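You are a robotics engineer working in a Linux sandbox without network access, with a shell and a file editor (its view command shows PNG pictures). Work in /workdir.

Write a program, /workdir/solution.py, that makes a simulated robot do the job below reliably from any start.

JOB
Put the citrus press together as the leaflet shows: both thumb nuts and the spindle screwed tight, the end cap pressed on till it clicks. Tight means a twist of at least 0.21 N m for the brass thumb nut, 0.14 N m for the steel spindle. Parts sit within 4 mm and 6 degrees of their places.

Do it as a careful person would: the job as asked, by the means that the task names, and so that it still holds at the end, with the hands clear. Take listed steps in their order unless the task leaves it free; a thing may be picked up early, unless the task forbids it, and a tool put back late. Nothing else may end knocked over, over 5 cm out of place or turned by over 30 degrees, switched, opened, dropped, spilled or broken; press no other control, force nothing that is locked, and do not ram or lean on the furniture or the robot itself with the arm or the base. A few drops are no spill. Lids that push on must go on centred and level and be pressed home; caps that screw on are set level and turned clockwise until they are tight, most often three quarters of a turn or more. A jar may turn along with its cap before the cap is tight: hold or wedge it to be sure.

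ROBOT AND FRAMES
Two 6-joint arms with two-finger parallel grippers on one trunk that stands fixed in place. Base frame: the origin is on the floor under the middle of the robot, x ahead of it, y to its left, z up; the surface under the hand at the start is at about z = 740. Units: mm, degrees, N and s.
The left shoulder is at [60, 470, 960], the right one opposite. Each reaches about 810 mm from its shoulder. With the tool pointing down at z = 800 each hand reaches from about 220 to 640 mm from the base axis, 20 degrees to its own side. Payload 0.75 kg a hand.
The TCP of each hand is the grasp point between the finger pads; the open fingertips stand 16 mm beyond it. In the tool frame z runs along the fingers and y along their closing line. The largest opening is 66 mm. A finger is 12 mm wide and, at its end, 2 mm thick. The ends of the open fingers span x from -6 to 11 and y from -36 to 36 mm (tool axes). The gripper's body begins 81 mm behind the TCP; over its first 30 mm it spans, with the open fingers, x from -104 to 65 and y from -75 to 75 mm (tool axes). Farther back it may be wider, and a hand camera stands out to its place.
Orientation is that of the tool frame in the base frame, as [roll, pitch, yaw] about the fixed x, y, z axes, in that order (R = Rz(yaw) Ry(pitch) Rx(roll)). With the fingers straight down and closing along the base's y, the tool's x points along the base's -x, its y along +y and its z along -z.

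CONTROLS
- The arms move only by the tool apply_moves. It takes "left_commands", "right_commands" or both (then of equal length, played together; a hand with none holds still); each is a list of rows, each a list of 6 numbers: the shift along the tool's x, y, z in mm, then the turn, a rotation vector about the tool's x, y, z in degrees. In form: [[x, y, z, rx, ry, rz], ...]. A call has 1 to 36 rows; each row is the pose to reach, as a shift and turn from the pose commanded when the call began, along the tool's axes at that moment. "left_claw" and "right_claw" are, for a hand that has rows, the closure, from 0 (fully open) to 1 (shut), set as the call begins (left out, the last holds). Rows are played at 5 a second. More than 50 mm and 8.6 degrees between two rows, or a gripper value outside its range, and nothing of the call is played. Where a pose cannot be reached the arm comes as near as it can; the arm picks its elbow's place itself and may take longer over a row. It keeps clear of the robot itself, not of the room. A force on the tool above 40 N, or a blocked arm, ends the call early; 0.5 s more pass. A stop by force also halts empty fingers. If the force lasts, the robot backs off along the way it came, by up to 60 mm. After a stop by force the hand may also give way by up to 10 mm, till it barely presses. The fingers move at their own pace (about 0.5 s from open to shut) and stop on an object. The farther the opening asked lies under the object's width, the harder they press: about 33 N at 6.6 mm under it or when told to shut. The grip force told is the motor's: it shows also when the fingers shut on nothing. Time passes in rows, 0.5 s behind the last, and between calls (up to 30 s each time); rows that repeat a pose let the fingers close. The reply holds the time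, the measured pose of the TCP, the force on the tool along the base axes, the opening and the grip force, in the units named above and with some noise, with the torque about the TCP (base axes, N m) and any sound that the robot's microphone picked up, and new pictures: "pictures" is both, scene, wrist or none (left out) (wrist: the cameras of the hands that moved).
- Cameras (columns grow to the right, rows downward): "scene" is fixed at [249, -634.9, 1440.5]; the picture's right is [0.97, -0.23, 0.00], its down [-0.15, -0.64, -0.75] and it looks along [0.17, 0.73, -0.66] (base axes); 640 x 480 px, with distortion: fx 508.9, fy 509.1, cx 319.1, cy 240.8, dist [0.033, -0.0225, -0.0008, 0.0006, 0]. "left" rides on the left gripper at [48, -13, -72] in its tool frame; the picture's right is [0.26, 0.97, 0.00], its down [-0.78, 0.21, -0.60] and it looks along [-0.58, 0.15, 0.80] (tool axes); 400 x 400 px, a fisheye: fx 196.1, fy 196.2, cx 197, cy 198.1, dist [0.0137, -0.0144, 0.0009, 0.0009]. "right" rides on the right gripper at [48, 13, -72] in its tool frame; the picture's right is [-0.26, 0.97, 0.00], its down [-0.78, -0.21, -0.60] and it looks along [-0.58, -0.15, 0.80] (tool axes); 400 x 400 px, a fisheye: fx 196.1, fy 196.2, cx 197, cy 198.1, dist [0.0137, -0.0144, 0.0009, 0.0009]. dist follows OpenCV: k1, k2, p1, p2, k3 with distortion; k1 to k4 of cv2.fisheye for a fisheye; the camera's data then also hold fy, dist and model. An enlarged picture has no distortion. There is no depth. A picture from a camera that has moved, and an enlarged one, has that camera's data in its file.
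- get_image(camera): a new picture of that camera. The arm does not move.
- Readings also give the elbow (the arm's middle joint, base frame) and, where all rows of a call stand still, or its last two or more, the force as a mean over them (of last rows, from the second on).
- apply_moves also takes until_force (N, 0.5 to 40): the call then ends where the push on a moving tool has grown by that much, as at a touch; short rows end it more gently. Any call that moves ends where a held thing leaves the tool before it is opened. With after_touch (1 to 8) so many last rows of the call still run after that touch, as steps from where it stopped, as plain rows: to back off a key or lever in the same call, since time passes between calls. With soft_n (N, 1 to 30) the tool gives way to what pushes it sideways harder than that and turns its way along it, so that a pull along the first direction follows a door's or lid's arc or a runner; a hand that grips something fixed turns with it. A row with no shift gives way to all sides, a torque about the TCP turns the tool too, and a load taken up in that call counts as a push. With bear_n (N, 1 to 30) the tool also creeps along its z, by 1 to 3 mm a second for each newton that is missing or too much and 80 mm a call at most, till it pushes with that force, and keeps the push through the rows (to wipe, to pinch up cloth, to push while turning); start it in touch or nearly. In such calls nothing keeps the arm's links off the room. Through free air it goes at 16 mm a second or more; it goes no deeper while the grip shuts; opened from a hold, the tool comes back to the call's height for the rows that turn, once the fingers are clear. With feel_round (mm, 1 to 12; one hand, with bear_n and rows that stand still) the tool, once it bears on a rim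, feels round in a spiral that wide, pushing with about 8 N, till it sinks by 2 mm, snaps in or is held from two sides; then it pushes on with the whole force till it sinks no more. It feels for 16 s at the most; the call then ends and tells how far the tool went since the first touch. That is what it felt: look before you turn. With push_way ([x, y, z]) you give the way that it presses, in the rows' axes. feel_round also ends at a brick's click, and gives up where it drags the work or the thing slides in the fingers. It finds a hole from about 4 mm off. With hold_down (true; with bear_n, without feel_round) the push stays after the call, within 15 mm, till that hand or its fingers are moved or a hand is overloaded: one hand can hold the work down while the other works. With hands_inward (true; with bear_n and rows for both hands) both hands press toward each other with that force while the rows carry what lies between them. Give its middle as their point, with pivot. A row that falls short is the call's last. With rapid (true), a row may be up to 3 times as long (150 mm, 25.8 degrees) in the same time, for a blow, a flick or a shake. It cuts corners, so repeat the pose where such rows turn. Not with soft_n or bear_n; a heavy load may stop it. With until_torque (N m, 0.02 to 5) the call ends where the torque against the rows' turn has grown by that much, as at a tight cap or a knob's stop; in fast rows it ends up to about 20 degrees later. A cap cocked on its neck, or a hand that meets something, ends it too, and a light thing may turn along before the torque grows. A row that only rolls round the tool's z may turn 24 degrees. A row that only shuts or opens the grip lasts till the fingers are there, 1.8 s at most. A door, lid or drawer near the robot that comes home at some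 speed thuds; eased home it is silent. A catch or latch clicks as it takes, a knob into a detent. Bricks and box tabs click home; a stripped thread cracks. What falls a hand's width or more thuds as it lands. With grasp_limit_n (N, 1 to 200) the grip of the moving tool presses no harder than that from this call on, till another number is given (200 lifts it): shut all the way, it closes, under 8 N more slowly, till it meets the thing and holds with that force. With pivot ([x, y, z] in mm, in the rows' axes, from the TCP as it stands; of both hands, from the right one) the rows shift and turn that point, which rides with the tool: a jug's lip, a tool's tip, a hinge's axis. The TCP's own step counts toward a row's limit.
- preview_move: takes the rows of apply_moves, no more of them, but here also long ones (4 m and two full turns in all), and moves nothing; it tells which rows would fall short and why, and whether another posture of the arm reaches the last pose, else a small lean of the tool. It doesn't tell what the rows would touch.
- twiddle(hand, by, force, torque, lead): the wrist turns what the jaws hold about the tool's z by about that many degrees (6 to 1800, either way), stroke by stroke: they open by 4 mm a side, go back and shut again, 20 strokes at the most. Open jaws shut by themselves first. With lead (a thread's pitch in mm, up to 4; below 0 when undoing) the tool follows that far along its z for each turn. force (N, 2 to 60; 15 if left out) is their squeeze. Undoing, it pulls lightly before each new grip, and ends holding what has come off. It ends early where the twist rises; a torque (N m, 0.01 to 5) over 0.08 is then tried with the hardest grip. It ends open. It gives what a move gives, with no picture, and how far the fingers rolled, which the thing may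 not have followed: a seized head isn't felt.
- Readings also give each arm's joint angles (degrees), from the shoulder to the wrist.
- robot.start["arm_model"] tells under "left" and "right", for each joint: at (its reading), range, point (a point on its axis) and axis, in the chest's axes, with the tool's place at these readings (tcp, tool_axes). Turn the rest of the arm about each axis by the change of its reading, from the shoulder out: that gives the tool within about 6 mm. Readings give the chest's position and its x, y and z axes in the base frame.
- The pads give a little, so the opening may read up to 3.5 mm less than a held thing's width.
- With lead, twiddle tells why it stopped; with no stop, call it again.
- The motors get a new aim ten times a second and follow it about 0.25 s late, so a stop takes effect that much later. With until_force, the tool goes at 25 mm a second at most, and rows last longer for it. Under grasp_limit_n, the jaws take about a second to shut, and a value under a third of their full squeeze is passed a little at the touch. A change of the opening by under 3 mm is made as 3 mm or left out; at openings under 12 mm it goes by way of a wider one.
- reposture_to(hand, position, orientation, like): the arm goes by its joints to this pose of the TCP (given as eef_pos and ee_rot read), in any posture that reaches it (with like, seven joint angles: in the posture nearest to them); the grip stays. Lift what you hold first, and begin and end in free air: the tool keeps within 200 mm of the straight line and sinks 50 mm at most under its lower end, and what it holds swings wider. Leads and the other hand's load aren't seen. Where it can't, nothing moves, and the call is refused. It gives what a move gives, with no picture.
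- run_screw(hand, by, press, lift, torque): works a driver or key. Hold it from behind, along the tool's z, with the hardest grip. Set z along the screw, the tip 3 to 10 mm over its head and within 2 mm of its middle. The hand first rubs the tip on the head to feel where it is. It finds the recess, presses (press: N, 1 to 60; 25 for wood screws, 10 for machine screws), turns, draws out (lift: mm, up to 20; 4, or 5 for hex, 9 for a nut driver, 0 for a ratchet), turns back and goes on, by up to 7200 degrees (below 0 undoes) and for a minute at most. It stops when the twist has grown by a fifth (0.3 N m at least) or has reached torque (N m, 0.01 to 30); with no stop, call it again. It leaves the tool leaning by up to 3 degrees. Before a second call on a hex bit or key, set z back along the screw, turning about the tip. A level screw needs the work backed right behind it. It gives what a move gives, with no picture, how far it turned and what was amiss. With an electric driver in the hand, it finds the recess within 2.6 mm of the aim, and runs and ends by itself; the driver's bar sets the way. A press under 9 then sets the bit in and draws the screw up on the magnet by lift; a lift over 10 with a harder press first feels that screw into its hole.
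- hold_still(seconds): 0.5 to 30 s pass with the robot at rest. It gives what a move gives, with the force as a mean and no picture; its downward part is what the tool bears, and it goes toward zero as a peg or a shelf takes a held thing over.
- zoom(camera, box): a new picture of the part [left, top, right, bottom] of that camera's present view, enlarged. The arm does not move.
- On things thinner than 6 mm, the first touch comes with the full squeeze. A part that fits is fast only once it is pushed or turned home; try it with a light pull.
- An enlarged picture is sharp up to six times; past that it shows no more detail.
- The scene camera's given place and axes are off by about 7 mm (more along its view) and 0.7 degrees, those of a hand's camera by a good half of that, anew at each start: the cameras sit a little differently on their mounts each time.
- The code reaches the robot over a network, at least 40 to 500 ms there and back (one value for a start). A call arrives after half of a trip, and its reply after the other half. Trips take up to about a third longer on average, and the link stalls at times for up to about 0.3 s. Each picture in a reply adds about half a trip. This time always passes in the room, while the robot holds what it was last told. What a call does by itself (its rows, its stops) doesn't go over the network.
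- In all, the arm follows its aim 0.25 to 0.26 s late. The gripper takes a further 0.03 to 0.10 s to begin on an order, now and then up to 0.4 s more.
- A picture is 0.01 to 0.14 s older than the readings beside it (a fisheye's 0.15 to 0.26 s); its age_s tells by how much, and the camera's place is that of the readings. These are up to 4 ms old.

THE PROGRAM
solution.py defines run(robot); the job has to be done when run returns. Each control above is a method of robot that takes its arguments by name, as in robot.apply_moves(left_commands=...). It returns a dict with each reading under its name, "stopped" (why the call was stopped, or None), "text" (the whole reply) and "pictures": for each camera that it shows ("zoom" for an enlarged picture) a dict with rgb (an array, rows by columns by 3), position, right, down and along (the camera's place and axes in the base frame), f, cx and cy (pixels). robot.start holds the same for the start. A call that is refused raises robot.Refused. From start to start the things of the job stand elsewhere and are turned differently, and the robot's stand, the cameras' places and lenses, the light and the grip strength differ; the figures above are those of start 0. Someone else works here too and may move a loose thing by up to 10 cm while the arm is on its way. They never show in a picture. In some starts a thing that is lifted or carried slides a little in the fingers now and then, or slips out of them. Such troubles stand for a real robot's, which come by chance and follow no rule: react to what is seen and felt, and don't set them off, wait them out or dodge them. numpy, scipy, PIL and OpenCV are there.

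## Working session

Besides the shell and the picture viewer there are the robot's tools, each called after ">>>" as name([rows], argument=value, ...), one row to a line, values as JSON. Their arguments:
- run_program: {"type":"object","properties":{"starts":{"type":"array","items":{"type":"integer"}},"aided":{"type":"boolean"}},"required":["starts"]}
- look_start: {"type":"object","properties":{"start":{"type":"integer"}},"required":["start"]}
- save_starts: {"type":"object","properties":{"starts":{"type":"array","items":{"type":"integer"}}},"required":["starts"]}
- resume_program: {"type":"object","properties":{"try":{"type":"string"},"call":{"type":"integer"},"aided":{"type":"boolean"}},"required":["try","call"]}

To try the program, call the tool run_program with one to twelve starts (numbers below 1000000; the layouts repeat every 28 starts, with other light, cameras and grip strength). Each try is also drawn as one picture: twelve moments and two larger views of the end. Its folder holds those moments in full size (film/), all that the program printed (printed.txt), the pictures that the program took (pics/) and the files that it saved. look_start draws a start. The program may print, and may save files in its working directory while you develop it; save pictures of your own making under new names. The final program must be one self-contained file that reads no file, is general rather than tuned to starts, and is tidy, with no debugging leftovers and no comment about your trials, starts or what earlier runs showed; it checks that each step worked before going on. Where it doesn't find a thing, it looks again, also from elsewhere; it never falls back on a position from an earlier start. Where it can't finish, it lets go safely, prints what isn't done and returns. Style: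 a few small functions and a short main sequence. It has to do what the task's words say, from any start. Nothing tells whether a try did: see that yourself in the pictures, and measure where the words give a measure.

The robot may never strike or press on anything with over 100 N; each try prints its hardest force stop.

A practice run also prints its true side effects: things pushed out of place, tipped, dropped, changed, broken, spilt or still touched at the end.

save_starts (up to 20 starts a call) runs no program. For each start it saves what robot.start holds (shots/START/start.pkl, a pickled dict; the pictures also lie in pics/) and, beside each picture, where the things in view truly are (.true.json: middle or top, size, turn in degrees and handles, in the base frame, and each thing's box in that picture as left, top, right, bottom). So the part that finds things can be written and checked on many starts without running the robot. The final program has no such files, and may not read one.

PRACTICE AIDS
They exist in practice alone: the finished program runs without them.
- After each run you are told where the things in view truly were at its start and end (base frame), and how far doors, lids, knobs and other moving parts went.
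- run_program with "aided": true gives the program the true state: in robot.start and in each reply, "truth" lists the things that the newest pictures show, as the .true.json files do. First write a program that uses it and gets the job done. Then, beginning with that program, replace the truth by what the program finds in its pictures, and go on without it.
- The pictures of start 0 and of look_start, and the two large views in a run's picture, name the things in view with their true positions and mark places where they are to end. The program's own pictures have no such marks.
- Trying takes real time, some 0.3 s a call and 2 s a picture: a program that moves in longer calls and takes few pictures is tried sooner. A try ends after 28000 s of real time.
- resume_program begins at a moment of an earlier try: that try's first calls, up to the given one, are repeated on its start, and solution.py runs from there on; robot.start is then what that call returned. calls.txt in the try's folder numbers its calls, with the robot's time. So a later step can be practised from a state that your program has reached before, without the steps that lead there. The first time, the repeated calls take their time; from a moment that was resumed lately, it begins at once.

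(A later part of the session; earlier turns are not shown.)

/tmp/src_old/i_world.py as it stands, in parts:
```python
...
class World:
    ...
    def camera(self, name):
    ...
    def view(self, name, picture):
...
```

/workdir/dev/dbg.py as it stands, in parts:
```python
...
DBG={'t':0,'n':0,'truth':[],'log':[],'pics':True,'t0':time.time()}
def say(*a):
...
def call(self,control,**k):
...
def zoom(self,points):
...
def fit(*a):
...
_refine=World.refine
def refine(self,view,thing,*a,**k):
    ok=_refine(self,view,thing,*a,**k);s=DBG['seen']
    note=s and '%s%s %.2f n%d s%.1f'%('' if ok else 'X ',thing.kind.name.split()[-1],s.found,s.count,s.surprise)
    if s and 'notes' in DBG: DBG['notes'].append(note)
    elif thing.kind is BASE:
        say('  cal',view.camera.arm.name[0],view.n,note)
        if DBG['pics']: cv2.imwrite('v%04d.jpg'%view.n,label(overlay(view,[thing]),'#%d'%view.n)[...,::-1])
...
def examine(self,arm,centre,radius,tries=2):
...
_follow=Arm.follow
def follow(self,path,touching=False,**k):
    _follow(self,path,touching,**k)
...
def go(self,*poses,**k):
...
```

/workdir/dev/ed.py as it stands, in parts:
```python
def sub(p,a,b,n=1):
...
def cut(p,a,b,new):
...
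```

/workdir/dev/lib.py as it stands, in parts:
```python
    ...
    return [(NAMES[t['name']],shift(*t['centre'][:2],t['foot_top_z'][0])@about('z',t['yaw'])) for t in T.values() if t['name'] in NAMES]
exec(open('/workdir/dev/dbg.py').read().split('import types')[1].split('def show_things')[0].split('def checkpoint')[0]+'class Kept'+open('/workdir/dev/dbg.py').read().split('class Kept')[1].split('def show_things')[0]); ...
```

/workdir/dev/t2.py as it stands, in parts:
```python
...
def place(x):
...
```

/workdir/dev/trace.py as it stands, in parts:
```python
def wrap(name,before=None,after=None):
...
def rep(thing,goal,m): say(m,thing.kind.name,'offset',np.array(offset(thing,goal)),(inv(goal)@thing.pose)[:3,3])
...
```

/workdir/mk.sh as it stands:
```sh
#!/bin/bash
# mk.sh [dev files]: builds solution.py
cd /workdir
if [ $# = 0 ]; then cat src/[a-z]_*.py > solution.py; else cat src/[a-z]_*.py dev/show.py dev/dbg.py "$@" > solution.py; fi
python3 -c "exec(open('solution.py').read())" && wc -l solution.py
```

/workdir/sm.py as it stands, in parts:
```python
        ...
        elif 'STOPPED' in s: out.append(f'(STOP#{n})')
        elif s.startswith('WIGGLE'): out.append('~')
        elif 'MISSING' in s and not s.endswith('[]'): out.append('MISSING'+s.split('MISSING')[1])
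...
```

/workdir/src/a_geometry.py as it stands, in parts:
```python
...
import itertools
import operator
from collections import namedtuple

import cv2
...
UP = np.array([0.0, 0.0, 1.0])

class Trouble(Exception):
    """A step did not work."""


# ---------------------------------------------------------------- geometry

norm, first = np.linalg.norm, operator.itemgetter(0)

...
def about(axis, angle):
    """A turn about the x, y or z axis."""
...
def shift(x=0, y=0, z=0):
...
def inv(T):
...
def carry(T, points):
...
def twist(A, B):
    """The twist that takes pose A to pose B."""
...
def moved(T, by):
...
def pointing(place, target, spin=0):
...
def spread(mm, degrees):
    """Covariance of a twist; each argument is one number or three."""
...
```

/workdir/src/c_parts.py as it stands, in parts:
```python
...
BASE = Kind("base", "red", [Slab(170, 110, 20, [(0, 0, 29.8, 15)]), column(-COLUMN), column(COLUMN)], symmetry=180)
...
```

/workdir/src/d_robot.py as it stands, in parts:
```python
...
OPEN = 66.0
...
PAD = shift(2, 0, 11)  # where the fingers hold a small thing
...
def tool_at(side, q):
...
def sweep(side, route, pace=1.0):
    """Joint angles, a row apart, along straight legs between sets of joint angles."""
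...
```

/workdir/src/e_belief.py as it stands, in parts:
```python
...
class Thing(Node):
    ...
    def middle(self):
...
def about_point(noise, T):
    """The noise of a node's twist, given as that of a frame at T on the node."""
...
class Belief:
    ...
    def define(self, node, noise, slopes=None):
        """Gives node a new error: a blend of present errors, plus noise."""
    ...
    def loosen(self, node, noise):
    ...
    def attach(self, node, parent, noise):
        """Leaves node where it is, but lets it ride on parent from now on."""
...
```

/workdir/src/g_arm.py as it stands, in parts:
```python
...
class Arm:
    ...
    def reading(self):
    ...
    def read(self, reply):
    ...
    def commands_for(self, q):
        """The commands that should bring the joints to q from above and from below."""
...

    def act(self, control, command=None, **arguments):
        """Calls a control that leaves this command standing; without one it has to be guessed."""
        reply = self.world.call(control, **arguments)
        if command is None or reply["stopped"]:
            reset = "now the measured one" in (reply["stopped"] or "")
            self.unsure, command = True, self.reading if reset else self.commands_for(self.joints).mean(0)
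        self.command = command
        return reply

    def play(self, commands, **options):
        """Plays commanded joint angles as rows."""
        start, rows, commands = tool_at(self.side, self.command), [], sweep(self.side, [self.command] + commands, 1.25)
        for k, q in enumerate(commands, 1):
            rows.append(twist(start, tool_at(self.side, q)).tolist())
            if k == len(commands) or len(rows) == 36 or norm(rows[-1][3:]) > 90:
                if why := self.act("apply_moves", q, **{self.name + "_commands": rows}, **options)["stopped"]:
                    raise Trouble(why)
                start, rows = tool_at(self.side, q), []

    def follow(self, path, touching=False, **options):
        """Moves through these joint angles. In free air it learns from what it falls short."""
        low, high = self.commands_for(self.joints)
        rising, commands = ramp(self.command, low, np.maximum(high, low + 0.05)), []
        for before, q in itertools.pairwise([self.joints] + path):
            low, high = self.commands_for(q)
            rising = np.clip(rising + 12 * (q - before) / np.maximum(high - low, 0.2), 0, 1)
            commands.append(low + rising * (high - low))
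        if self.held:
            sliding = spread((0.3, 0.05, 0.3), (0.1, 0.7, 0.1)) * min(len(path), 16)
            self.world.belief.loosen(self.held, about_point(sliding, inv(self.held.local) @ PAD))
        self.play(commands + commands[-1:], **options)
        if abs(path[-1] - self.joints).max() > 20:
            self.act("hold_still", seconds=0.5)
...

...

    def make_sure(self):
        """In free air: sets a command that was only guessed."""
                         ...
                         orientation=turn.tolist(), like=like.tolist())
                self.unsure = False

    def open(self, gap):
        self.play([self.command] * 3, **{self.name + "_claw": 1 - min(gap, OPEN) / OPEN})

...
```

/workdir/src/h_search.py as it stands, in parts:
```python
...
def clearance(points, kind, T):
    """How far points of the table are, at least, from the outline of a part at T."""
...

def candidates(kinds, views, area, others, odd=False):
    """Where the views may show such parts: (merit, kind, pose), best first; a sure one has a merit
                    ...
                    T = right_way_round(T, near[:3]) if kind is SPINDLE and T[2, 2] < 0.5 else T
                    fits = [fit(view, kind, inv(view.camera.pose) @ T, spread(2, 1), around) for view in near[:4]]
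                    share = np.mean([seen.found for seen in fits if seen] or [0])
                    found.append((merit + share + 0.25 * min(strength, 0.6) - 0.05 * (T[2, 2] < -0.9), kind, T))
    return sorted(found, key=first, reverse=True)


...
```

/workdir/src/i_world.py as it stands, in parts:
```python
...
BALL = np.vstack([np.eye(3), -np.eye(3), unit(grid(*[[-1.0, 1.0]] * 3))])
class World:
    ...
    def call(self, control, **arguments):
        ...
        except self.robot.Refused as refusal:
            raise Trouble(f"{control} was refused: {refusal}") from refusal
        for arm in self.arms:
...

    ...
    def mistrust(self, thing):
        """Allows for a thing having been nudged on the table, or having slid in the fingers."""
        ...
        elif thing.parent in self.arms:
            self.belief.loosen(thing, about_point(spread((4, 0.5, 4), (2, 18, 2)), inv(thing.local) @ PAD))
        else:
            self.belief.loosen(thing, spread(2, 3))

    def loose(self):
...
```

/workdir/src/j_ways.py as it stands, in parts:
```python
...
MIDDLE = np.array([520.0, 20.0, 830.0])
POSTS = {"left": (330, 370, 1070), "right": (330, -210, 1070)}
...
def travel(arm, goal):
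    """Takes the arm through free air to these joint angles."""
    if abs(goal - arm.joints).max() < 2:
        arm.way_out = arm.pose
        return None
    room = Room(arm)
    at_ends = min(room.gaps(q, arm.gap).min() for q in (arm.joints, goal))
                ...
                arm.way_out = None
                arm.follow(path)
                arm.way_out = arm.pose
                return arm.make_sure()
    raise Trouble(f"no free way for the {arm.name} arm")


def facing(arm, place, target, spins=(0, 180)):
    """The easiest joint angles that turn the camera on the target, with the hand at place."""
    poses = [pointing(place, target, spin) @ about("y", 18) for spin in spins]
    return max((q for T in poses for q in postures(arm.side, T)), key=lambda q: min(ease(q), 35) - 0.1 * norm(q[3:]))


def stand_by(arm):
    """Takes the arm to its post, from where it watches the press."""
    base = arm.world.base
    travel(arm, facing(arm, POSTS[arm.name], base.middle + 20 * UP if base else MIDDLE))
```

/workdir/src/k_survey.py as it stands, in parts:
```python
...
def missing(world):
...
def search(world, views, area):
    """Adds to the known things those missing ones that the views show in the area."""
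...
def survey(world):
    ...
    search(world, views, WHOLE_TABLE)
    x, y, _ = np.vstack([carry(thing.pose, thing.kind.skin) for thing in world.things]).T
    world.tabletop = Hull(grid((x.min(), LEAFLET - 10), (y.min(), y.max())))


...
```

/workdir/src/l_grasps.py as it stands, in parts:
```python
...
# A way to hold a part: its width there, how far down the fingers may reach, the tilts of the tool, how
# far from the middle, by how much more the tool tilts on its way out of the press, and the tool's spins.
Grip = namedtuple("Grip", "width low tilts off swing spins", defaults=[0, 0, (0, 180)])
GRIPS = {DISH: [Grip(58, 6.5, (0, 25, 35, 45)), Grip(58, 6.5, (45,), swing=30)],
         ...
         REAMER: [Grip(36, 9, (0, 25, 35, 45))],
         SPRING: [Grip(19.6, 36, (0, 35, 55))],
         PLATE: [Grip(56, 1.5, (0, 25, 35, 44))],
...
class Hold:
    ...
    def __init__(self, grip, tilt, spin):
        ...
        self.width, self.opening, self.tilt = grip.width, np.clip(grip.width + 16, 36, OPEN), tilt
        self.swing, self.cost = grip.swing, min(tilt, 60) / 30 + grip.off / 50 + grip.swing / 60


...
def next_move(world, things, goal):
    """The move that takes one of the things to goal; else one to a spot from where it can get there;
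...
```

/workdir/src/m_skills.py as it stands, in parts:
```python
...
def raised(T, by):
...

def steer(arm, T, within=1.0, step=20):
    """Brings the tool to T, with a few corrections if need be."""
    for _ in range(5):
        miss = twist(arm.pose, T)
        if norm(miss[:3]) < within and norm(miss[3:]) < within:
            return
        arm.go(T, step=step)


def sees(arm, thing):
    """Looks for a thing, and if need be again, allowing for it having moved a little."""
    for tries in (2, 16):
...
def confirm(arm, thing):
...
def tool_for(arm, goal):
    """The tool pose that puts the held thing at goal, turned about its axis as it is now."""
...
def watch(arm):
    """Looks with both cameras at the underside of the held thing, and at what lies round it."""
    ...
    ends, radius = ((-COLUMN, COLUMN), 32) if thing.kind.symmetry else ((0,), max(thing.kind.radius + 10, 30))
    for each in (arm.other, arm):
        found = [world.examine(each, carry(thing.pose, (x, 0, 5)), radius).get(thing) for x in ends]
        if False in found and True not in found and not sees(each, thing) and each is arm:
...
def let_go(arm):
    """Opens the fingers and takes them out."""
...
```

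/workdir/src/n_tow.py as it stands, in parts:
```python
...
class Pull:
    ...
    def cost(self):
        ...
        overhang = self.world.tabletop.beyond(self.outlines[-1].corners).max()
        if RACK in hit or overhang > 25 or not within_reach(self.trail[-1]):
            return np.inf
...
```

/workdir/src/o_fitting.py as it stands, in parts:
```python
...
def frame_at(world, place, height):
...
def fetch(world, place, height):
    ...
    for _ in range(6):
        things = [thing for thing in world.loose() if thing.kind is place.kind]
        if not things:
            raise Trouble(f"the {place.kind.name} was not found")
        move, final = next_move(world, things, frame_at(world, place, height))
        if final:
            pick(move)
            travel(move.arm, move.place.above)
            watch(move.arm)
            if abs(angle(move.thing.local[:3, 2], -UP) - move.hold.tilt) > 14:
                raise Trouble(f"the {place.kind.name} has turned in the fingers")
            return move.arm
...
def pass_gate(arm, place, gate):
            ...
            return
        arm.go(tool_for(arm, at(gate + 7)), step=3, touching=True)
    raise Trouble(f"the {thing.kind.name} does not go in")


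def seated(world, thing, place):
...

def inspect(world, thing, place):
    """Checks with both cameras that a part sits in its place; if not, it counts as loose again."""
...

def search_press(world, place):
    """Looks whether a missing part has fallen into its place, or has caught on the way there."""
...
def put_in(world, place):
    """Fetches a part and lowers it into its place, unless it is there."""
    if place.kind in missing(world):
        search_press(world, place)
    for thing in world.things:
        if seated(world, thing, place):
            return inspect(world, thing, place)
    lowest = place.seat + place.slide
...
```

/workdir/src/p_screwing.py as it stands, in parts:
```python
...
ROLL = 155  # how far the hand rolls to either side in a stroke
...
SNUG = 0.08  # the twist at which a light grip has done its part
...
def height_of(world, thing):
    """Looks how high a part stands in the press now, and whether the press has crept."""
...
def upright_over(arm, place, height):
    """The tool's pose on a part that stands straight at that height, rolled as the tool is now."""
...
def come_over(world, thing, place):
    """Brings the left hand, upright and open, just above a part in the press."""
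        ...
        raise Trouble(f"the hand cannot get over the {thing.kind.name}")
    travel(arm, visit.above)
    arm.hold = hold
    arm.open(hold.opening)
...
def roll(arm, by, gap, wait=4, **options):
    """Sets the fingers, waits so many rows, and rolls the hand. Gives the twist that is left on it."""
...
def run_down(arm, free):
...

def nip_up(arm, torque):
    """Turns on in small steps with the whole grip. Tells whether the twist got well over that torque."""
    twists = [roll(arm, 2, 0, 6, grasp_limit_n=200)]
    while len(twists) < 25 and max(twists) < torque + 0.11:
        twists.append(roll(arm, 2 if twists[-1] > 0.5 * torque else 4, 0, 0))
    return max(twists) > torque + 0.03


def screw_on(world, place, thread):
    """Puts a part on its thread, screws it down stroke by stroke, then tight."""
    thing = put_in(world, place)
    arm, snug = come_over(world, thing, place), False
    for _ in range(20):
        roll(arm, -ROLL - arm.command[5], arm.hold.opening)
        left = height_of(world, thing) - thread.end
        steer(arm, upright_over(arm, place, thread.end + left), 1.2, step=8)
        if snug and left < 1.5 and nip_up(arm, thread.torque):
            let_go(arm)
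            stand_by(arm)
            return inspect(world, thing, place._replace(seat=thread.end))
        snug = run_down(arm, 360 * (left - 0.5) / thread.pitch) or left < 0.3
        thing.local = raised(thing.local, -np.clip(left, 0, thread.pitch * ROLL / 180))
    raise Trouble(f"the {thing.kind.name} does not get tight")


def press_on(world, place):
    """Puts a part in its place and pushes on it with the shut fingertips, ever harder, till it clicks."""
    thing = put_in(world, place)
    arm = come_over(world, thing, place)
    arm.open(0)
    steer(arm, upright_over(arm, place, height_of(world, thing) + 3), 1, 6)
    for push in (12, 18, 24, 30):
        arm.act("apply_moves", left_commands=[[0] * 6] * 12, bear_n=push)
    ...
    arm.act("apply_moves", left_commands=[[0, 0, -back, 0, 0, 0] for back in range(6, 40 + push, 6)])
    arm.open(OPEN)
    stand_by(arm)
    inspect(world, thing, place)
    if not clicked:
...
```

View /tmp/m.png

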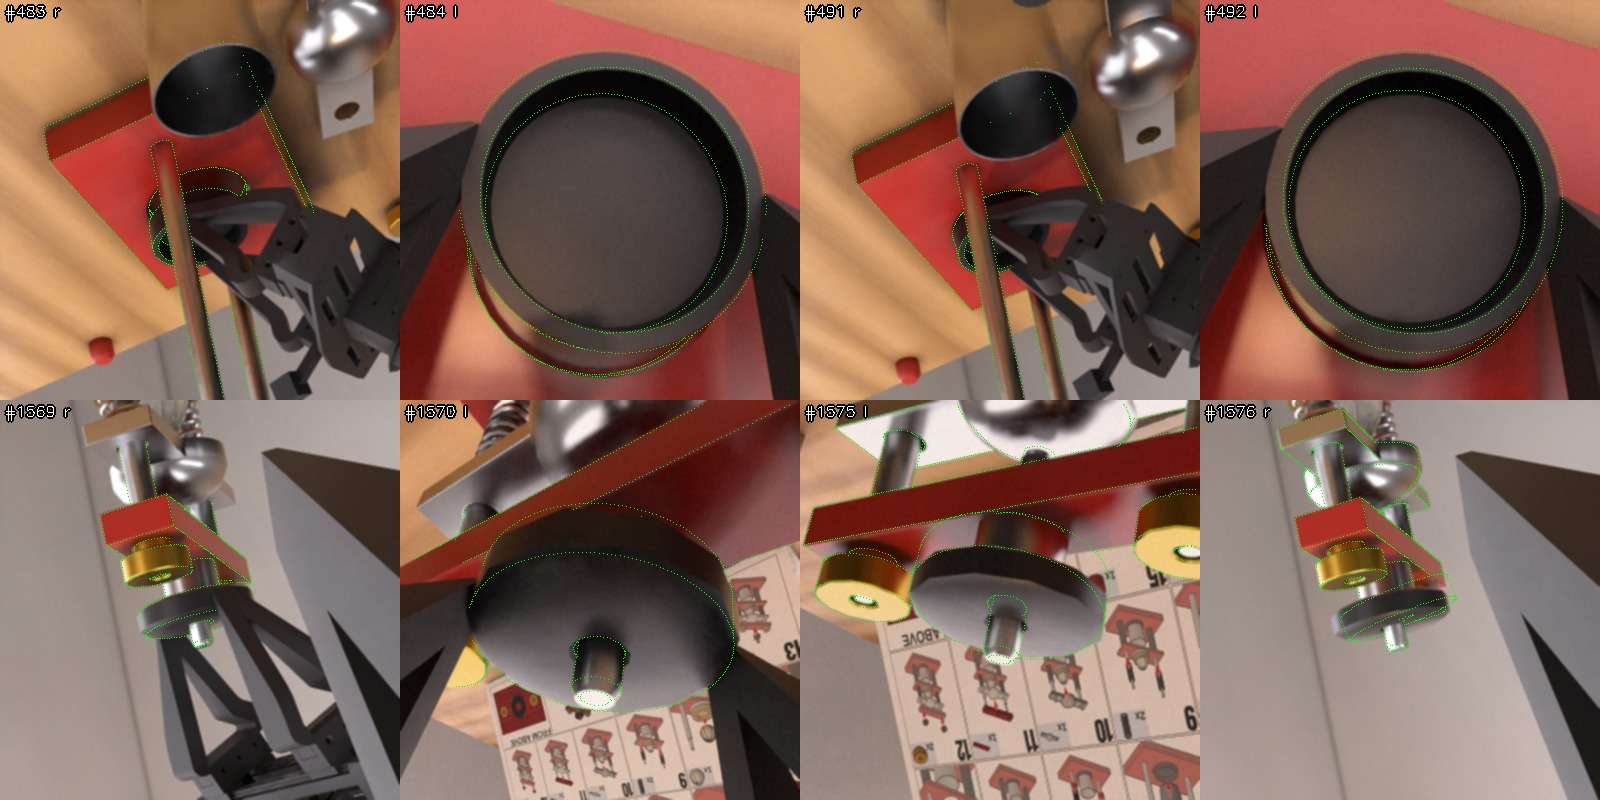

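```bash
cd /workdir; cp -r src /tmp/src_032; cat > /tmp/e.py <<'E'
exec(open('/workdir/dev/ed.py').read())
sub('a_geometry.py','import operator\n','import operator\nimport re\n')
sub('a_geometry.py','''class Trouble(Exception):
    """A step did not work."""
''','''class Trouble(Exception):
    """A step did not work."""


class FellShort(Trouble):
    """An arm could not follow its rows."""
''')
# arm
cut('g_arm.py','    def act(self','    def follow(','''    def act(self, control, command=None, **arguments):
        """Calls a control that leaves this command standing; without one it has to be guessed."""
        reply = self.world.call(control, **arguments)
        short = re.search(r"short by ([\\d.]+) mm", reply["text"])
        if command is None or reply["stopped"] or short:
            self.unsure, command = True, self.commands_for(self.joints).mean(0)
        self.command = command
        for arm in self.world.arms if "now the measured one" in (reply["stopped"] or "") else ():
            arm.unsure, arm.command = True, arm.reading
        if short and float(short[1]) > 8:
            raise FellShort(f"the {self.name} arm fell short")
        return reply

    def jump(self, command):
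        """In free air: has the robot take the joints to a command near by."""
        T, like = tool_at(self.side, command), np.insert(command * self.signs, 2, 0)
        turn = Rotation.from_matrix(T[:3, :3]).as_euler("xyz", degrees=True)
        self.unsure = False
        self.act("reposture_to", command, hand=self.name, position=T[:3, 3].tolist(), orientation=turn.tolist(),
                 like=like.tolist())

    def play(self, commands, **options):
        """Plays commanded joint angles as rows."""
        start, rows, commands = tool_at(self.side, self.command), [], sweep(self.side, [self.command] + commands, 1.25)
        for k, q in enumerate(commands, 1):
            rows.append(twist(start, tool_at(self.side, q)).tolist())
            if k == len(commands) or len(rows) == 36 or norm(rows[-1][3:]) > 90:
                if why := self.act("apply_moves", q, **{self.name + "_commands": rows}, **options)["stopped"]:
                    raise Trouble(why)
                start, rows = tool_at(self.side, self.command), []

''')
sub('g_arm.py','''        self.unsure = False
        self.act("reposture_to", command, hand=self.name, position=T[:3, 3].tolist(), orientation=turn.tolist(),
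                 like=like.tolist())
''','''        reply = self.act("reposture_to", command, hand=self.name, position=T[:3, 3].tolist(),
                         orientation=turn.tolist(), like=like.tolist())
        if reply["stopped"]:
            raise Trouble(reply["stopped"])
        self.unsure = False
''')
sub('g_arm.py','''            sliding = spread((0.3, 0.05, 0.3), (0.1, 0.7, 0.1)) * min(len(path), 16)
            self.world.belief.loosen(self.held, about_point(sliding, inv(self.held.local) @ PAD))
''','''            self.let_slide(min(len(path), 16))
''')
sub('g_arm.py','''    def follow(self''','''    def let_slide(self, rows):
        """Allows for how the held thing may slide between the pads, and roll on them, in so many rows."""
        sliding = about_point(spread((0.3, 0.05, 0.3), (0.1, 0.7, 0.1)), inv(self.held.local) @ PAD)
        self.world.belief.loosen(self.held, rows * (sliding + spread(0, (0, 0, 0.4))))

    def follow(self''')
cut('g_arm.py','    def make_sure(','    def open(','''    def fly(self, path):
        """Follows a path through free air, and has the robot confirm the command at its end.
        Rows may get stuck where the wrist is straight; a jump gets past that."""
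        try:
            self.follow(path)
        except FellShort:
            beyond = [q for q in path if q[4] * np.sign(path[-1][4]) > 12]
            if abs(self.reading[4]) > 6 or path[0][4] * path[-1][4] > 0 or not beyond:
                raise
            self.jump(self.commands_for(beyond[0]).mean(0))
            self.follow(beyond)
        with contextlib.suppress(Refusal):
            self.jump(self.command)

''')
sub('a_geometry.py','''class FellShort(''','''class Refusal(Trouble):
    """The robot refused a call, and nothing moved."""


class FellShort(''')
sub('i_world.py','raise Trouble(f"{control} was refused','raise Refusal(f"{control} was refused')
sub('i_world.py','''            self.belief.loosen(thing, about_point(spread((4, 0.5, 4), (2, 18, 2)), inv(thing.local) @ PAD))
''','''            thing.parent.let_slide(300)
''')
sub('j_ways.py','''                arm.follow(path)
                arm.way_out = arm.pose
                return arm.make_sure()
''','''                arm.fly(path)
                arm.way_out = arm.pose
                return
''')
sub('j_ways.py','''        arm.way_out = arm.pose
        return None
''','''        arm.way_out = arm.pose
        return
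''')
sub('j_ways.py','''def facing(arm, place, target, spins=(0, 180)):
    """The easiest joint angles that turn the camera on the target, with the hand at place."""
    poses = [pointing(place, target, spin) @ about("y", 18) for spin in spins]''','''def facing(arm, place, target, spins=(0, 180), past=18):
    """The easiest joint angles that turn the camera on the target, with the hand at place and the
    fingers pointing so many degrees past it."""
    poses = [pointing(place, target, spin) @ about("y", past) for spin in spins]''')
sub('j_ways.py','''base.middle + 20 * UP if base else MIDDLE))
''','''base.middle + 20 * UP if base else MIDDLE))


def attend(arm, height):
    """Takes the arm to its post, so that no finger hides the press at that height."""
    travel(arm, facing(arm, POSTS[arm.name], carry(arm.world.base.pose, (0, 0, height)), past=2))
''')
# table
sub('k_survey.py','''    x, y, _ = np.vstack([carry(thing.pose, thing.kind.skin) for thing in world.things]).T
''','''    x, y, _ = np.transpose([thing.middle for thing in world.things])  # parts may overhang the table's edge
''')
sub('n_tow.py','overhang > 25','overhang > 40')
# grips
sub('l_grasps.py','''# far from the middle, by how much more the tool tilts on its way out of the press, and the tool's spins.
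Grip = namedtuple("Grip", "width low tilts off swing spins", defaults=[0, 0, (0, 180)])''','''# far from the middle, by how much more the tool tilts on its way out of the press, the tool's spins,
# and a cost for a poor view of the part.
Grip = namedtuple("Grip", "width low tilts off swing spins blind", defaults=[0, 0, (0, 180), 0])''')
sub('l_grasps.py','SPRING: [Grip(19.6, 36, (0, 35, 55))],','SPRING: [Grip(19.6, 36, (35, 55), spins=(0,)), Grip(19.6, 36, (0,), blind=2.2),\n                  Grip(19.6, 36, (35, 55), spins=(180,), blind=1)],')
sub('l_grasps.py','grip.off / 50 + grip.swing / 60','grip.off / 50 + grip.swing / 60 + grip.blind')
# skills
cut('m_skills.py','def steer(','def sees(','''def steer(arm, T, within=1.0, step=20):
    """Brings the tool to T, with a few corrections if need be."""
    for tries in range(6):
        miss = norm(twist(arm.pose, T).reshape(2, 3), axis=1).max()
        if miss < within + 3 * (tries == 5):
            return
        arm.go(T, step=step)
    raise Trouble(f"the {arm.name} hand stays {miss:.0f} mm off its aim")


''')
sub('m_skills.py','''    for each in (arm.other, arm):
        found =''','''    for each in (arm, arm.other):
        found =''')
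sub('h_search.py','''                    fits = [fit(view, kind, inv(view.camera.pose) @ T, spread(2, 1), around) for view in near[:4]]
                    share = np.mean([seen.found for seen in fits if seen] or [0])
                    found.append((merit + share + 0.25''','''                    merit += support(near[:4], kind, T, spread(2, 1), around)
                    found.append((merit + 0.25''')
sub('h_search.py','''def candidates(''','''def support(views, kind, T, doubt, others):
    """The share of a part's edges that the views show, were it at about T."""
    fits = [fit(view, kind, inv(view.camera.pose) @ T, doubt, others) for view in views]
    return np.mean([seen.found for seen in fits if seen] or [0])


def candidates(''')
# fitting
sub('o_fitting.py','''        things = [thing for thing in world.loose() if thing.kind is place.kind]
        if not things:
            raise Trouble(f"the {place.kind.name} was not found")
        move, final = next_move(world, things, frame_at(world, place, height))
''','''        things = [thing for thing in world.loose() if thing.kind is place.kind]
        if not things:
            raise Trouble(f"the {place.kind.name} was not found")
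        for arm in world.arms:
            attend(arm, place.gates[0])
        astray = [thing for thing in things if clearance(thing.middle[:2], BASE, world.base.pose) < 0]
        move, final = next_move(world, astray or things, frame_at(world, place, height))
''')
sub('o_fitting.py','''            travel(move.arm, move.place.above)
            watch(move.arm)
''','''            travel(move.arm, move.place.above)
            confirm(move.arm, move.thing)
            watch(move.arm)
''')
sub('o_fitting.py','''        arm.go(tool_for(arm, at(gate + 7)), step=3, touching=True)
''','''        arm.go(tool_for(arm, at(gate + 7)), step=3, touching=True)
        arm.let_slide(50)
        sees(arm, thing)
''')
cut('o_fitting.py','def inspect(','def search_press(','''def looks_seated(world, thing, place):
    """Whether the pictures show a part no worse in its place than where its edges were fitted."""
    views = [view for arm in world.arms if (view := arm.zoom(thing.middle + (thing.kind.bounds.radius + 20) * BALL))]
    others = [other for other in world.things if other is not thing]
    there, elsewhere = (support(views, thing.kind, T, spread(0.5, 0.5), others)
                        for T in (frame_at(world, place, place.seat), thing.pose))
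    return there > max(elsewhere - 0.03, 0.6 * thing.kind.crispness)


def inspect(world, thing, place):
    """Checks with both cameras that a part sits in its place; if not, it counts as loose again."""
    world.belief.attach(thing, world.base, spread(1, 1))
    for tries in (2, 16):
        world.mistrust(thing)
        found = [world.examine(arm, thing.middle, thing.kind.bounds.radius + 12, tries).get(thing) for arm in world.arms]
        if any(found) and seated(world, thing, place) or looks_seated(world, thing, place):
            sunk = any(found) and seated(world, thing, place) and thing.local[2, 3] < place.seat - 2
            thing.local = shift(place.x, 0, thing.local[2, 3] if sunk else place.seat)
            return world.belief.define(thing, spread(0.8, 0.7))
    world.belief.attach(thing, world.table, spread(1, 1))
    raise Trouble(f"the {thing.kind.name} does not sit in its place")


def release(arm, place):
    """Leaves the held part in the press, and checks how it sits."""
    world, thing = arm.world, arm.held
    world.belief.attach(thing, world.base, spread(1, 1.5))
    thing.local = raised(thing.local, -place.slide)
    let_go(arm)
    attend(arm, place.seat + place.kind.height / 2)
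    return inspect(world, thing, place)


''')
sub('o_fitting.py','''    if place.kind in missing(world):
        search_press(world, place)
''','''    if place.kind in missing(world):
        for arm in world.arms:
            attend(arm, (place.seat + place.gates[0]) / 2)
        search_press(world, place)
''')
# screwing
cut('p_screwing.py','def nip_up(','def press_on(','''def nip_up(arm, torque):
    """Turns on in small steps with the whole grip, up to that torque or till the fingers slip.
    Gives the most twist that was reached."""
    twists, gap = [roll(arm, 2, 0, 6, grasp_limit_n=200)], arm.gap
    while len(twists) < 25 and max(twists) < torque and arm.gap > gap - 1 and twists[-1] > max(twists) - 0.16:
        twists.append(roll(arm, 2 if twists[-1] > torque / 3 else 4, 0, 0))
    return max(twists)


def screw_on(world, place, thread):
    """Puts a part on its thread, screws it down stroke by stroke, then tight with something to spare.
    Where the fingers slip before that, it settles for less to spare."""
    thing = put_in(world, place)
    arm, snug, twists = come_over(world, thing, place), False, []
    for _ in range(22):
        roll(arm, -ROLL - arm.command[5], arm.hold.opening)
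        left = height_of(world, thing) - thread.end
        steer(arm, upright_over(arm, place, thread.end + left), 1.2, step=8)
        if snug and left < 1.5:
            twists.append(nip_up(arm, thread.torque + 0.11))
            if max(twists) > thread.torque + max(0.14 - 0.03 * len(twists), 0.02):
                let_go(arm)
                attend(arm, thread.end)
                return inspect(world, thing, place._replace(seat=thread.end))
            snug = twists[-1] > 2 * SNUG
        else:
            snug = run_down(arm, 360 * (left - 0.5) / thread.pitch) or left < 0.3
            thing.local = raised(thing.local, -np.clip(left, 0, thread.pitch * ROLL / 180))
    raise Trouble(f"the {thing.kind.name} does not get tight")


''')
sub('p_screwing.py','''    arm.open(OPEN)
    stand_by(arm)
''','''    arm.open(OPEN)
    attend(arm, place.seat)
''')
sub('p_screwing.py','''    travel(arm, visit.above)
    arm.hold = hold''','''    attend(arm.other, place.seat)
    travel(arm, visit.above)
    arm.hold = hold''')
p='/workdir/dev/dbg.py';s=open(p).read()
s=s.replace("elif thing.kind is BASE:","elif thing.kind is BASE and view and 'notes' not in DBG:").replace("    ok=_refine(self,view","    DBG['seen']=None;ok=_refine(self,view")
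open(p,'w').write(s)
E
python3 /tmp/e.py; cat >> dev/trace.py <<'E'
wrap('looks_seated',None,lambda r,w,t,p:rep(t,frame_at(w,p,p.seat),' LOOKS_SEATED %s'%r))
wrap('support',None,lambda r,v,k,T,d,o:d[0,0]<1 and say('  support %.2f'%r))
wrap('nip_up',None,lambda r,*a:say('NIP %.2f'%r))
E
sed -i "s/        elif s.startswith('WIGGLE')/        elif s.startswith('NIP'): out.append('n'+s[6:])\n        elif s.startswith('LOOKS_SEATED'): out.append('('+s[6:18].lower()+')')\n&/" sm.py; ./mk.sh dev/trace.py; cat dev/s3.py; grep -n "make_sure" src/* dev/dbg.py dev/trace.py
```

```text
2318 solution.py
# offline: plans the tow and all moves on the surveyed layouts
exec(open('/workdir/dev/s1.py').read().split("if __name__")[0])
def surveyed(s):
    f=f'/tmp/w{s}.pkl'
    if not os.path.exists(f):
        w,views=load(s);search(w,views,WHOLE_TABLE);pickle.dump((w,0,0),open(f,'wb'))
    w=Unp(open(f,'rb')).load()[0];x,y,_=np.vstack([carry(t.pose,t.kind.skin) for t in w.things]).T;w.tabletop=Hull(grid((x.min(),670),(y.min(),y.max())));w.failed=[];return w
def set_down(move):
    print('   aside',move.thing.kind.name,move.arm.name[0],move.thing.middle[:2].round(),move.place.frame[:2,3],'%.1f'%move.cost,move.hold.tilt);move.arm.world.settle(move.thing,move.place.frame)
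def tow(p):
    T=p.trail[min(len(p.trail)-1,10)];print('   tow',p.arm.name,p.x,round(heading(p.way)),len(p.trail),p.hold.tilt,'->',T[:2,3].round(),round(heading(T[:2,0])));p.world.settle(p.world.base,T)
def plan_all(w):
    t0=time.time();out=[]
    try:
        bring_base_near(w);print('   %.0f s'%(time.time()-t0))
        for task,p,*th in STEPS:
            goal=frame_at(w,p,p.seat+p.slide)
            for _ in range(6):
                m,final=next_move(w,[t for t in w.loose() if t.kind is p.kind],goal)
                out.append('%s%s:%s%d(%.1f)'%('' if final else '>',m.thing.kind.name.split()[-1][:4],m.arm.name[0],m.hold.tilt,m.cost))
                if final: break
                w.settle(m.thing,m.place.frame)
            else: raise Trouble('loop '+p.kind.name)
            w.settle(m.thing,frame_at(w,p,p.seat));w.belief.attach(m.thing,w.base,spread(1,1))
            if task is not put_in and not visits(w,m.thing,frame_at(w,p,p.seat+5))(w.arms[0],UPRIGHT[p.kind]): out.append('NOT-OVER')
            if th: m.thing.local=shift(p.x,0,th[0].end)
    except Trouble as e: print('TROUBLE',e)
    print(' '.join(out),'%.0f s'%(time.time()-t0),flush=True)
if __name__=='__main__':
  for s in map(int,sys.argv[1:]):
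    w=surveyed(s);print('==',s,w.base.middle.round(),[k.name for k in missing(w)]);plan_all(w)
```

```bash
cd /workdir; sed -i 's/let_slide(300)/let_slide(400)/' src/i_world.py; ./mk.sh dev/trace.py; cat dev/s1.py | head -20; sed -i 's/x,y,_=np.vstack(\[carry(t.pose,t.kind.skin) for t in w.things\]).T/x,y,_=np.transpose([t.middle for t in w.things])/' dev/s3.py; (python3 dev/s3.py 3 4 5 10 > /tmp/a.txt 2>&1 & python3 dev/s3.py 11 17 19 > /tmp/b.txt 2>&1; wait); cat /tmp/a.txt /tmp/b.txt
```

```text
2318 solution.py
exec(open('/workdir/dev/lib.py').read())
View.__getstate__=lambda s:{k:v for k,v in s.__dict__.items() if k not in('ridges','outlook')}
def load(s,run='014'):
    w,n,views=Unp(open(glob.glob(f'/workdir/runs/{run}_start{s}/ck_views.pkl')[0],'rb')).load()
    for v in views: v.colours={}
    return w,views
def report(w,s):
    T=truth(s);out=[]
    for k,P in T:
        d=[norm(t.middle[:2]-P[:2,3]) for t in w.things if t.kind is k]
        if not d or min(d)>6: out.append('%s %s'%(k.name,'MISSING' if not d else 'off %.0f'%min(d)))
    return out
def ortho(w,views,z=10,res=1.0):
    xs,ys=np.arange(800,200,-res),np.arange(560,-560,-res);cells=grid(xs,ys,[TABLE+z]);im=np.zeros((len(cells),3));best=np.zeros(len(cells))
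    for v in views:
        px=v.project(carry(inv(v.camera.pose),cells));x,y=np.clip(px+.5,0,v.size-1).astype(int).T;ok=v.shows(px)&(v.outlook[y//8,x//8]>0)
        q=unit(v.camera.pose[:3,3]-cells)[:,2]*ok;m=q>best;im[m]=v.image[y[m],x[m]];best[m]=q[m]
    im=np.uint8(im.reshape(len(xs),len(ys),3)).copy()
    for t in w.things:
        u=np.int32([(560-t.middle[1])/res,(800-t.middle[0])/res]);H=Hull(carry(t.pose,t.kind.skin[:, :]*[1,1,1])[:,:2]);P=H.corners[ConvexHull(H.corners).vertices]
Still running in the background as job /tmp/bash_jobs.1000/e07af4bf9a05 (pid 10057).
```

```bash
cat /tmp/a.txt /tmp/b.txt; cat /tmp/bash_jobs.1000/e07af4bf9a05/rc; ps aux --sort=-%cpu | head -5 | cut -c1-150; cat /workdir/dev/lib.py | head -20
```

```text
== 3 [603. 124. 858.] []
   aside handwheel l [442. 205.] [375.   0.] 3.8 0
   aside bracket l [534. 370.] [555. 360.] 4.0 0
   aside press plate l [443. 348.] [465. 405.] 3.3 0
   tow left 58.0 136 25 66 -> [553. 166.] 54
   aside thumb nut l [608. 329.] [345. 120.] 2.5 0
   aside thumb nut l [716. 258.] [420. 315.] 4.1 38
   aside thumb nut l [420. 315.] [645. 315.] 2.9 25
   aside bridge l [349. 309.] [345. 345.] 2.6 0
   aside end cap l [374. 170.] [345. 195.] 2.3 0
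   aside bracket l [555. 360.] [540. 345.] 3.7 0
   tow left -58.0 129 18 66 -> [511. 214.] 18
   aside bracket l [540. 345.] [585.  90.] 6.7 35
   tow left -58.0 124 8 66 -> [474. 249.] -4
   314 s
dish:l45(5.8) beak:l50(4.7) slee:l62(3.2) >slee:r0(1.2) slee:l55(3.6) >cap:l37(3.3) >spri:r35(2.8) >brac:l35(6.5) brac:l10(3.6) cone:l60(5.6) siev:l45(5.6) >ream:r35(2.9) ream:l0(2.6) spri:l55(3.9) spri:l55(5.1) plat:l0(2.4) brid:l0(1.8) nut:l0(1.4) nut:l25(2.5) >spin:l90(4.6) spin:l70(3.6) hand:l25(2.9) cap:l37(3.1) 346 s
== 4 [565. -75. 858.] []
   aside press plate l [389. 234.] [315. -60.] 4.4 25
   aside spring l [545.  21.] [585. 255.] 2.4 35
   aside end cap l [371. 127.] [285. 105.] 2.4 0
   aside thumb nut l [438.  92.] [330. 150.] 1.9 0
   aside thumb nut r [383. -19.] [390. -60.] 2.4 0
   aside handwheel l [353.  54.] [555. 210.] 4.0 25
   tow left -58.0 107 35 66 -> [531. -12.] -24
   aside thumb nut l [330. 150.] [345.  60.] 1.7 0
   aside bridge l [294. 254.] [360. 255.] 2.5 0
   aside end cap l [285. 105.] [405. 195.] 2.4 0
   aside thumb nut l [345.  60.] [360. -15.] 2.6 0
   tow left -58.0 143 23 66 -> [449.  43.] -30
   tow left -58.0 141 13 66 -> [368. 102.] -34
   tow left -58.0 97 3 66 -> [363. 117.] -40
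   74 s
dish:l45(6.3) beak:l50(4.4) slee:r62(3.8) slee:r55(3.6) brac:l10(3.6) cone:r45(5.2) siev:r45(4.9) ream:r45(4.5) spri:l35(2.7) spri:r35(3.2) plat:l0(4.1) brid:l0(2.2) nut:l25(2.5) nut:l25(2.7) spin:r70(3.6) hand:l0(2.9) cap:l37(3.2) 98 s
== 5 [480. -46. 857.] []
   aside bracket l [520. 143.] [525. 195.] 4.4 10
   aside thumb nut l [379.  28.] [315. 270.] 2.0 0
   aside bridge r [272. 136.] [ 315. -180.] 4.8 35
   aside press plate l [392. 190.] [360. 195.] 3.4 0
   tow left 58.0 138 23 66 -> [426.  25.] 113
   aside press plate l [360. 195.] [420. 225.] 3.4 0
   tow left 58.0 138 13 72 -> [362.  98.] 125
   tow left -58.0 89 3 66 -> [358. 115.] 130
   23 s
dish:l45(5.9) beak:r60(4.8) slee:r55(3.4) slee:r55(4.3) brac:l10(3.9) cone:r45(6.0) siev:r45(5.0) ream:r45(5.0) spri:r35(2.7) spri:r55(3.2) plat:l0(2.5) brid:l35(4.2) nut:l0(1.6) nut:l38(3.8) spin:r40(2.6) hand:l0(2.5) cap:l0(2.4) 47 s
== 11 [611. -78. 857.] ['spindle']
TROUBLE the base cannot be pulled within reach
 0 s
== 17 [479.  68. 857.] []
   aside handwheel l [310.  26.] [375. 360.] 3.0 0
   tow left -58.0 173 20 66 -> [413.  70.] 55
   aside thumb nut l [319. 130.] [285. 180.] 1.6 0
   tow left -58.0 147 7 66 -> [377.  87.] 34
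   48 s
dish:l45(6.5) beak:l50(4.7) slee:r62(3.3) slee:l62(5.2) brac:l10(3.3) >cone:r60(6.8) cone:l0(3.6) >siev:l25(3.8) siev:l0(2.6) >ream:r0(1.4) ream:l0(3.0) spri:r35(2.5) spri:l35(3.2) plat:l0(3.5) brid:l0(1.9) nut:l0(1.5) nut:l0(1.6) spin:r70(3.6) hand:l0(2.2) cap:l37(3.1) 102 s
== 19 [546. -35. 857.] []
   aside end cap r [395. -11.] [345. -45.] 3.3 25
   aside thumb nut l [424.  99.] [375. 165.] 1.8 0
   tow left -58.0 136 29 66 -> [483.   5.] 0
   aside bridge l [305. 100.] [450. 240.] 2.6 0
   aside thumb nut l [375. 165.] [300. 210.] 1.6 0
   tow left -58.0 134 19 66 -> [410.  55.] -21
   tow left 58.0 146 9 66 -> [341.  92.] -13
   138 s
dish:l45(5.5) beak:l50(4.5) slee:r55(3.8) slee:r55(4.2) brac:l10(3.6) cone:r60(6.8) siev:r45(5.0) ream:r45(4.3) spri:r35(2.6) spri:r35(2.9) plat:l0(2.4) brid:l0(1.9) nut:l0(1.6) nut:l25(2.4) spin:r70(3.9) hand:r35(3.7) cap:r37(3.1) 166 s
USER       PID %CPU %MEM    VSZ   RSS TTY      STAT START   TIME COMMAND
root      7243  0.4  0.0      0     0 ?        I    16:16   0:59 [kdamond.0]
root         1  0.2  0.3  67160 14344 ?        S<Ll 03:36   2:44 /process_api --firecracker-init --addr 0.0.0.0:2024 --max-ws-buffer-size 32768 --bloc
import glob,pickle,time,sys,os
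exec(''.join(open(f).read() for f in sorted(glob.glob('/workdir/src/[a-y]_*.py'))))
exec(open('/workdir/dev/show.py').read())
np.set_printoptions(precision=2,suppress=True,linewidth=200)
class Fake:
    def __init__(s,start): s.start=start
NAMES={'press base':BASE,'black drip dish':DISH,'juice beaker':BEAKER,'wide red bracket':BRACKET,'juice cone':CONE,'brass pip sieve':SIEVE,'ribbed reamer':REAMER,'black sleeve':SLEEVE,'return spring':SPRING,'domed press plate':PLATE,'narrow red bridge':BRIDGE,'black handwheel':WHEEL,'brass thumb nut':NUT,'steel spindle':SPINDLE}
def truth(s):
    import json
    T={}
    for c in ['scene','left','right']:
        for t in json.load(open(f'/workdir/shots/{s%28}/pics/000_{c}.true.json'))['things']: T[(t['name'],tuple(t['centre']))]=t
    return [(NAMES[t['name']],shift(*t['centre'][:2],t['foot_top_z'][0])@about('z',t['yaw'])) for t in T.values() if t['name'] in NAMES]
exec(open('/workdir/dev/dbg.py').read().split('import types')[1].split('def show_things')[0].split('def checkpoint')[0]+'class Kept'+open('/workdir/dev/dbg.py').read().split('class Kept')[1].split('def show_things')[0]);DBG={}cat: /tmp/bash_jobs.1000/e07af4bf9a05/rc: No such file or directory
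```

```bash
kill -- -$(cat /tmp/bash_jobs.1000/e07af4bf9a05/pid) 2>/dev/null; cd /workdir; ls; ls src dev; wc -l src/*; cat mk.sh; cat /tmp/a.txt | tail -30; ps aux | grep python | head
```

```text
dev
dl.sh
mk.sh
mont.py
pics
runs
shots
sm.py
solution.py
src
start0
tab.py
v
dev:
calib.py
cases.py
cs.py
dbg.py
e1.py
e2.py
e3.py
e4.py
e5.py
e6.py
ed.py
exp.py
j1.py
kin.py
lib.py
models.py
pfit.py
plot.py
r1.py
r2.py
r3.py
r4.py
r5.py
replay.py
s1.py
s2.py
s3.py
s4.py
s5.py
s6.py
show.py
t1.py
t2.py
t3.py
t4.py
t5.py
t6.py
t7.py
trace.py
u1.py
u10.py
u2.py
u3.py
u4.py
u5.py
u6.py
u7.py
u8.py
u9.py
vis.py
w1.py
w2.py
w3.py
w4.py
x1.py
x2.py
x3.py
x4.py
x5.py
x6.py
x7.py

src:
a_geometry.py
b_shapes.py
c_parts.py
d_robot.py
e_belief.py
f_pictures.py
g_arm.py
h_search.py
i_world.py
j_ways.py
k_survey.py
l_grasps.py
m_skills.py
n_tow.py
o_fitting.py
p_screwing.py
q_main.py
   128 src/a_geometry.py
   136 src/b_shapes.py
    93 src/c_parts.py
   102 src/d_robot.py
   132 src/e_belief.py
   234 src/f_pictures.py
   175 src/g_arm.py
   145 src/h_search.py
    70 src/i_world.py
    87 src/j_ways.py
   137 src/k_survey.py
   144 src/l_grasps.py
   134 src/m_skills.py
   144 src/n_tow.py
   133 src/o_fitting.py
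   106 src/p_screwing.py
    75 src/q_main.py
  2175 total
#!/bin/bash
# mk.sh [dev files]: builds solution.py
cd /workdir
if [ $# = 0 ]; then cat src/[a-z]_*.py > solution.py; else cat src/[a-z]_*.py dev/show.py dev/dbg.py "$@" > solution.py; fi
python3 -c "exec(open('solution.py').read())" && wc -l solution.py
   314 s
dish:l45(5.8) beak:l50(4.7) slee:l62(3.2) >slee:r0(1.2) slee:l55(3.6) >cap:l37(3.3) >spri:r35(2.8) >brac:l35(6.5) brac:l10(3.6) cone:l60(5.6) siev:l45(5.6) >ream:r35(2.9) ream:l0(2.6) spri:l55(3.9) spri:l55(5.1) plat:l0(2.4) brid:l0(1.8) nut:l0(1.4) nut:l25(2.5) >spin:l90(4.6) spin:l70(3.6) hand:l25(2.9) cap:l37(3.1) 346 s
== 4 [565. -75. 858.] []
   aside press plate l [389. 234.] [315. -60.] 4.4 25
   aside spring l [545.  21.] [585. 255.] 2.4 35
   aside end cap l [371. 127.] [285. 105.] 2.4 0
   aside thumb nut l [438.  92.] [330. 150.] 1.9 0
   aside thumb nut r [383. -19.] [390. -60.] 2.4 0
   aside handwheel l [353.  54.] [555. 210.] 4.0 25
   tow left -58.0 107 35 66 -> [531. -12.] -24
   aside thumb nut l [330. 150.] [345.  60.] 1.7 0
   aside bridge l [294. 254.] [360. 255.] 2.5 0
   aside end cap l [285. 105.] [405. 195.] 2.4 0
   aside thumb nut l [345.  60.] [360. -15.] 2.6 0
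   tow left -58.0 143 23 66 -> [449.  43.] -30
   tow left -58.0 141 13 66 -> [368. 102.] -34
   tow left -58.0 97 3 66 -> [363. 117.] -40
   74 s
dish:l45(6.3) beak:l50(4.4) slee:r62(3.8) slee:r55(3.6) brac:l10(3.6) cone:r45(5.2) siev:r45(4.9) ream:r45(4.5) spri:l35(2.7) spri:r35(3.2) plat:l0(4.1) brid:l0(2.2) nut:l25(2.5) nut:l25(2.7) spin:r70(3.6) hand:l0(2.9) cap:l37(3.2) 98 s
== 5 [480. -46. 857.] []
   aside bracket l [520. 143.] [525. 195.] 4.4 10
   aside thumb nut l [379.  28.] [315. 270.] 2.0 0
   aside bridge r [272. 136.] [ 315. -180.] 4.8 35
   aside press plate l [392. 190.] [360. 195.] 3.4 0
   tow left 58.0 138 23 66 -> [426.  25.] 113
   aside press plate l [360. 195.] [420. 225.] 3.4 0
   tow left 58.0 138 13 72 -> [362.  98.] 125
   tow left -58.0 89 3 66 -> [358. 115.] 130
   23 s
dish:l45(5.9) beak:r60(4.8) slee:r55(3.4) slee:r55(4.3) brac:l10(3.9) cone:r45(6.0) siev:r45(5.0) ream:r45(5.0) spri:r35(2.7) spri:r55(3.2) plat:l0(2.5) brid:l35(4.2) nut:l0(1.6) nut:l38(3.8) spin:r40(2.6) hand:l0(2.5) cap:l0(2.4) 47 s
agent    10070  107  0.0      0     0 ?        Z    19:43  19:23 [python3.13] <defunct>
agent    10130  0.0  0.0   4320  2664 ?        S    20:01   0:00 grep python
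```

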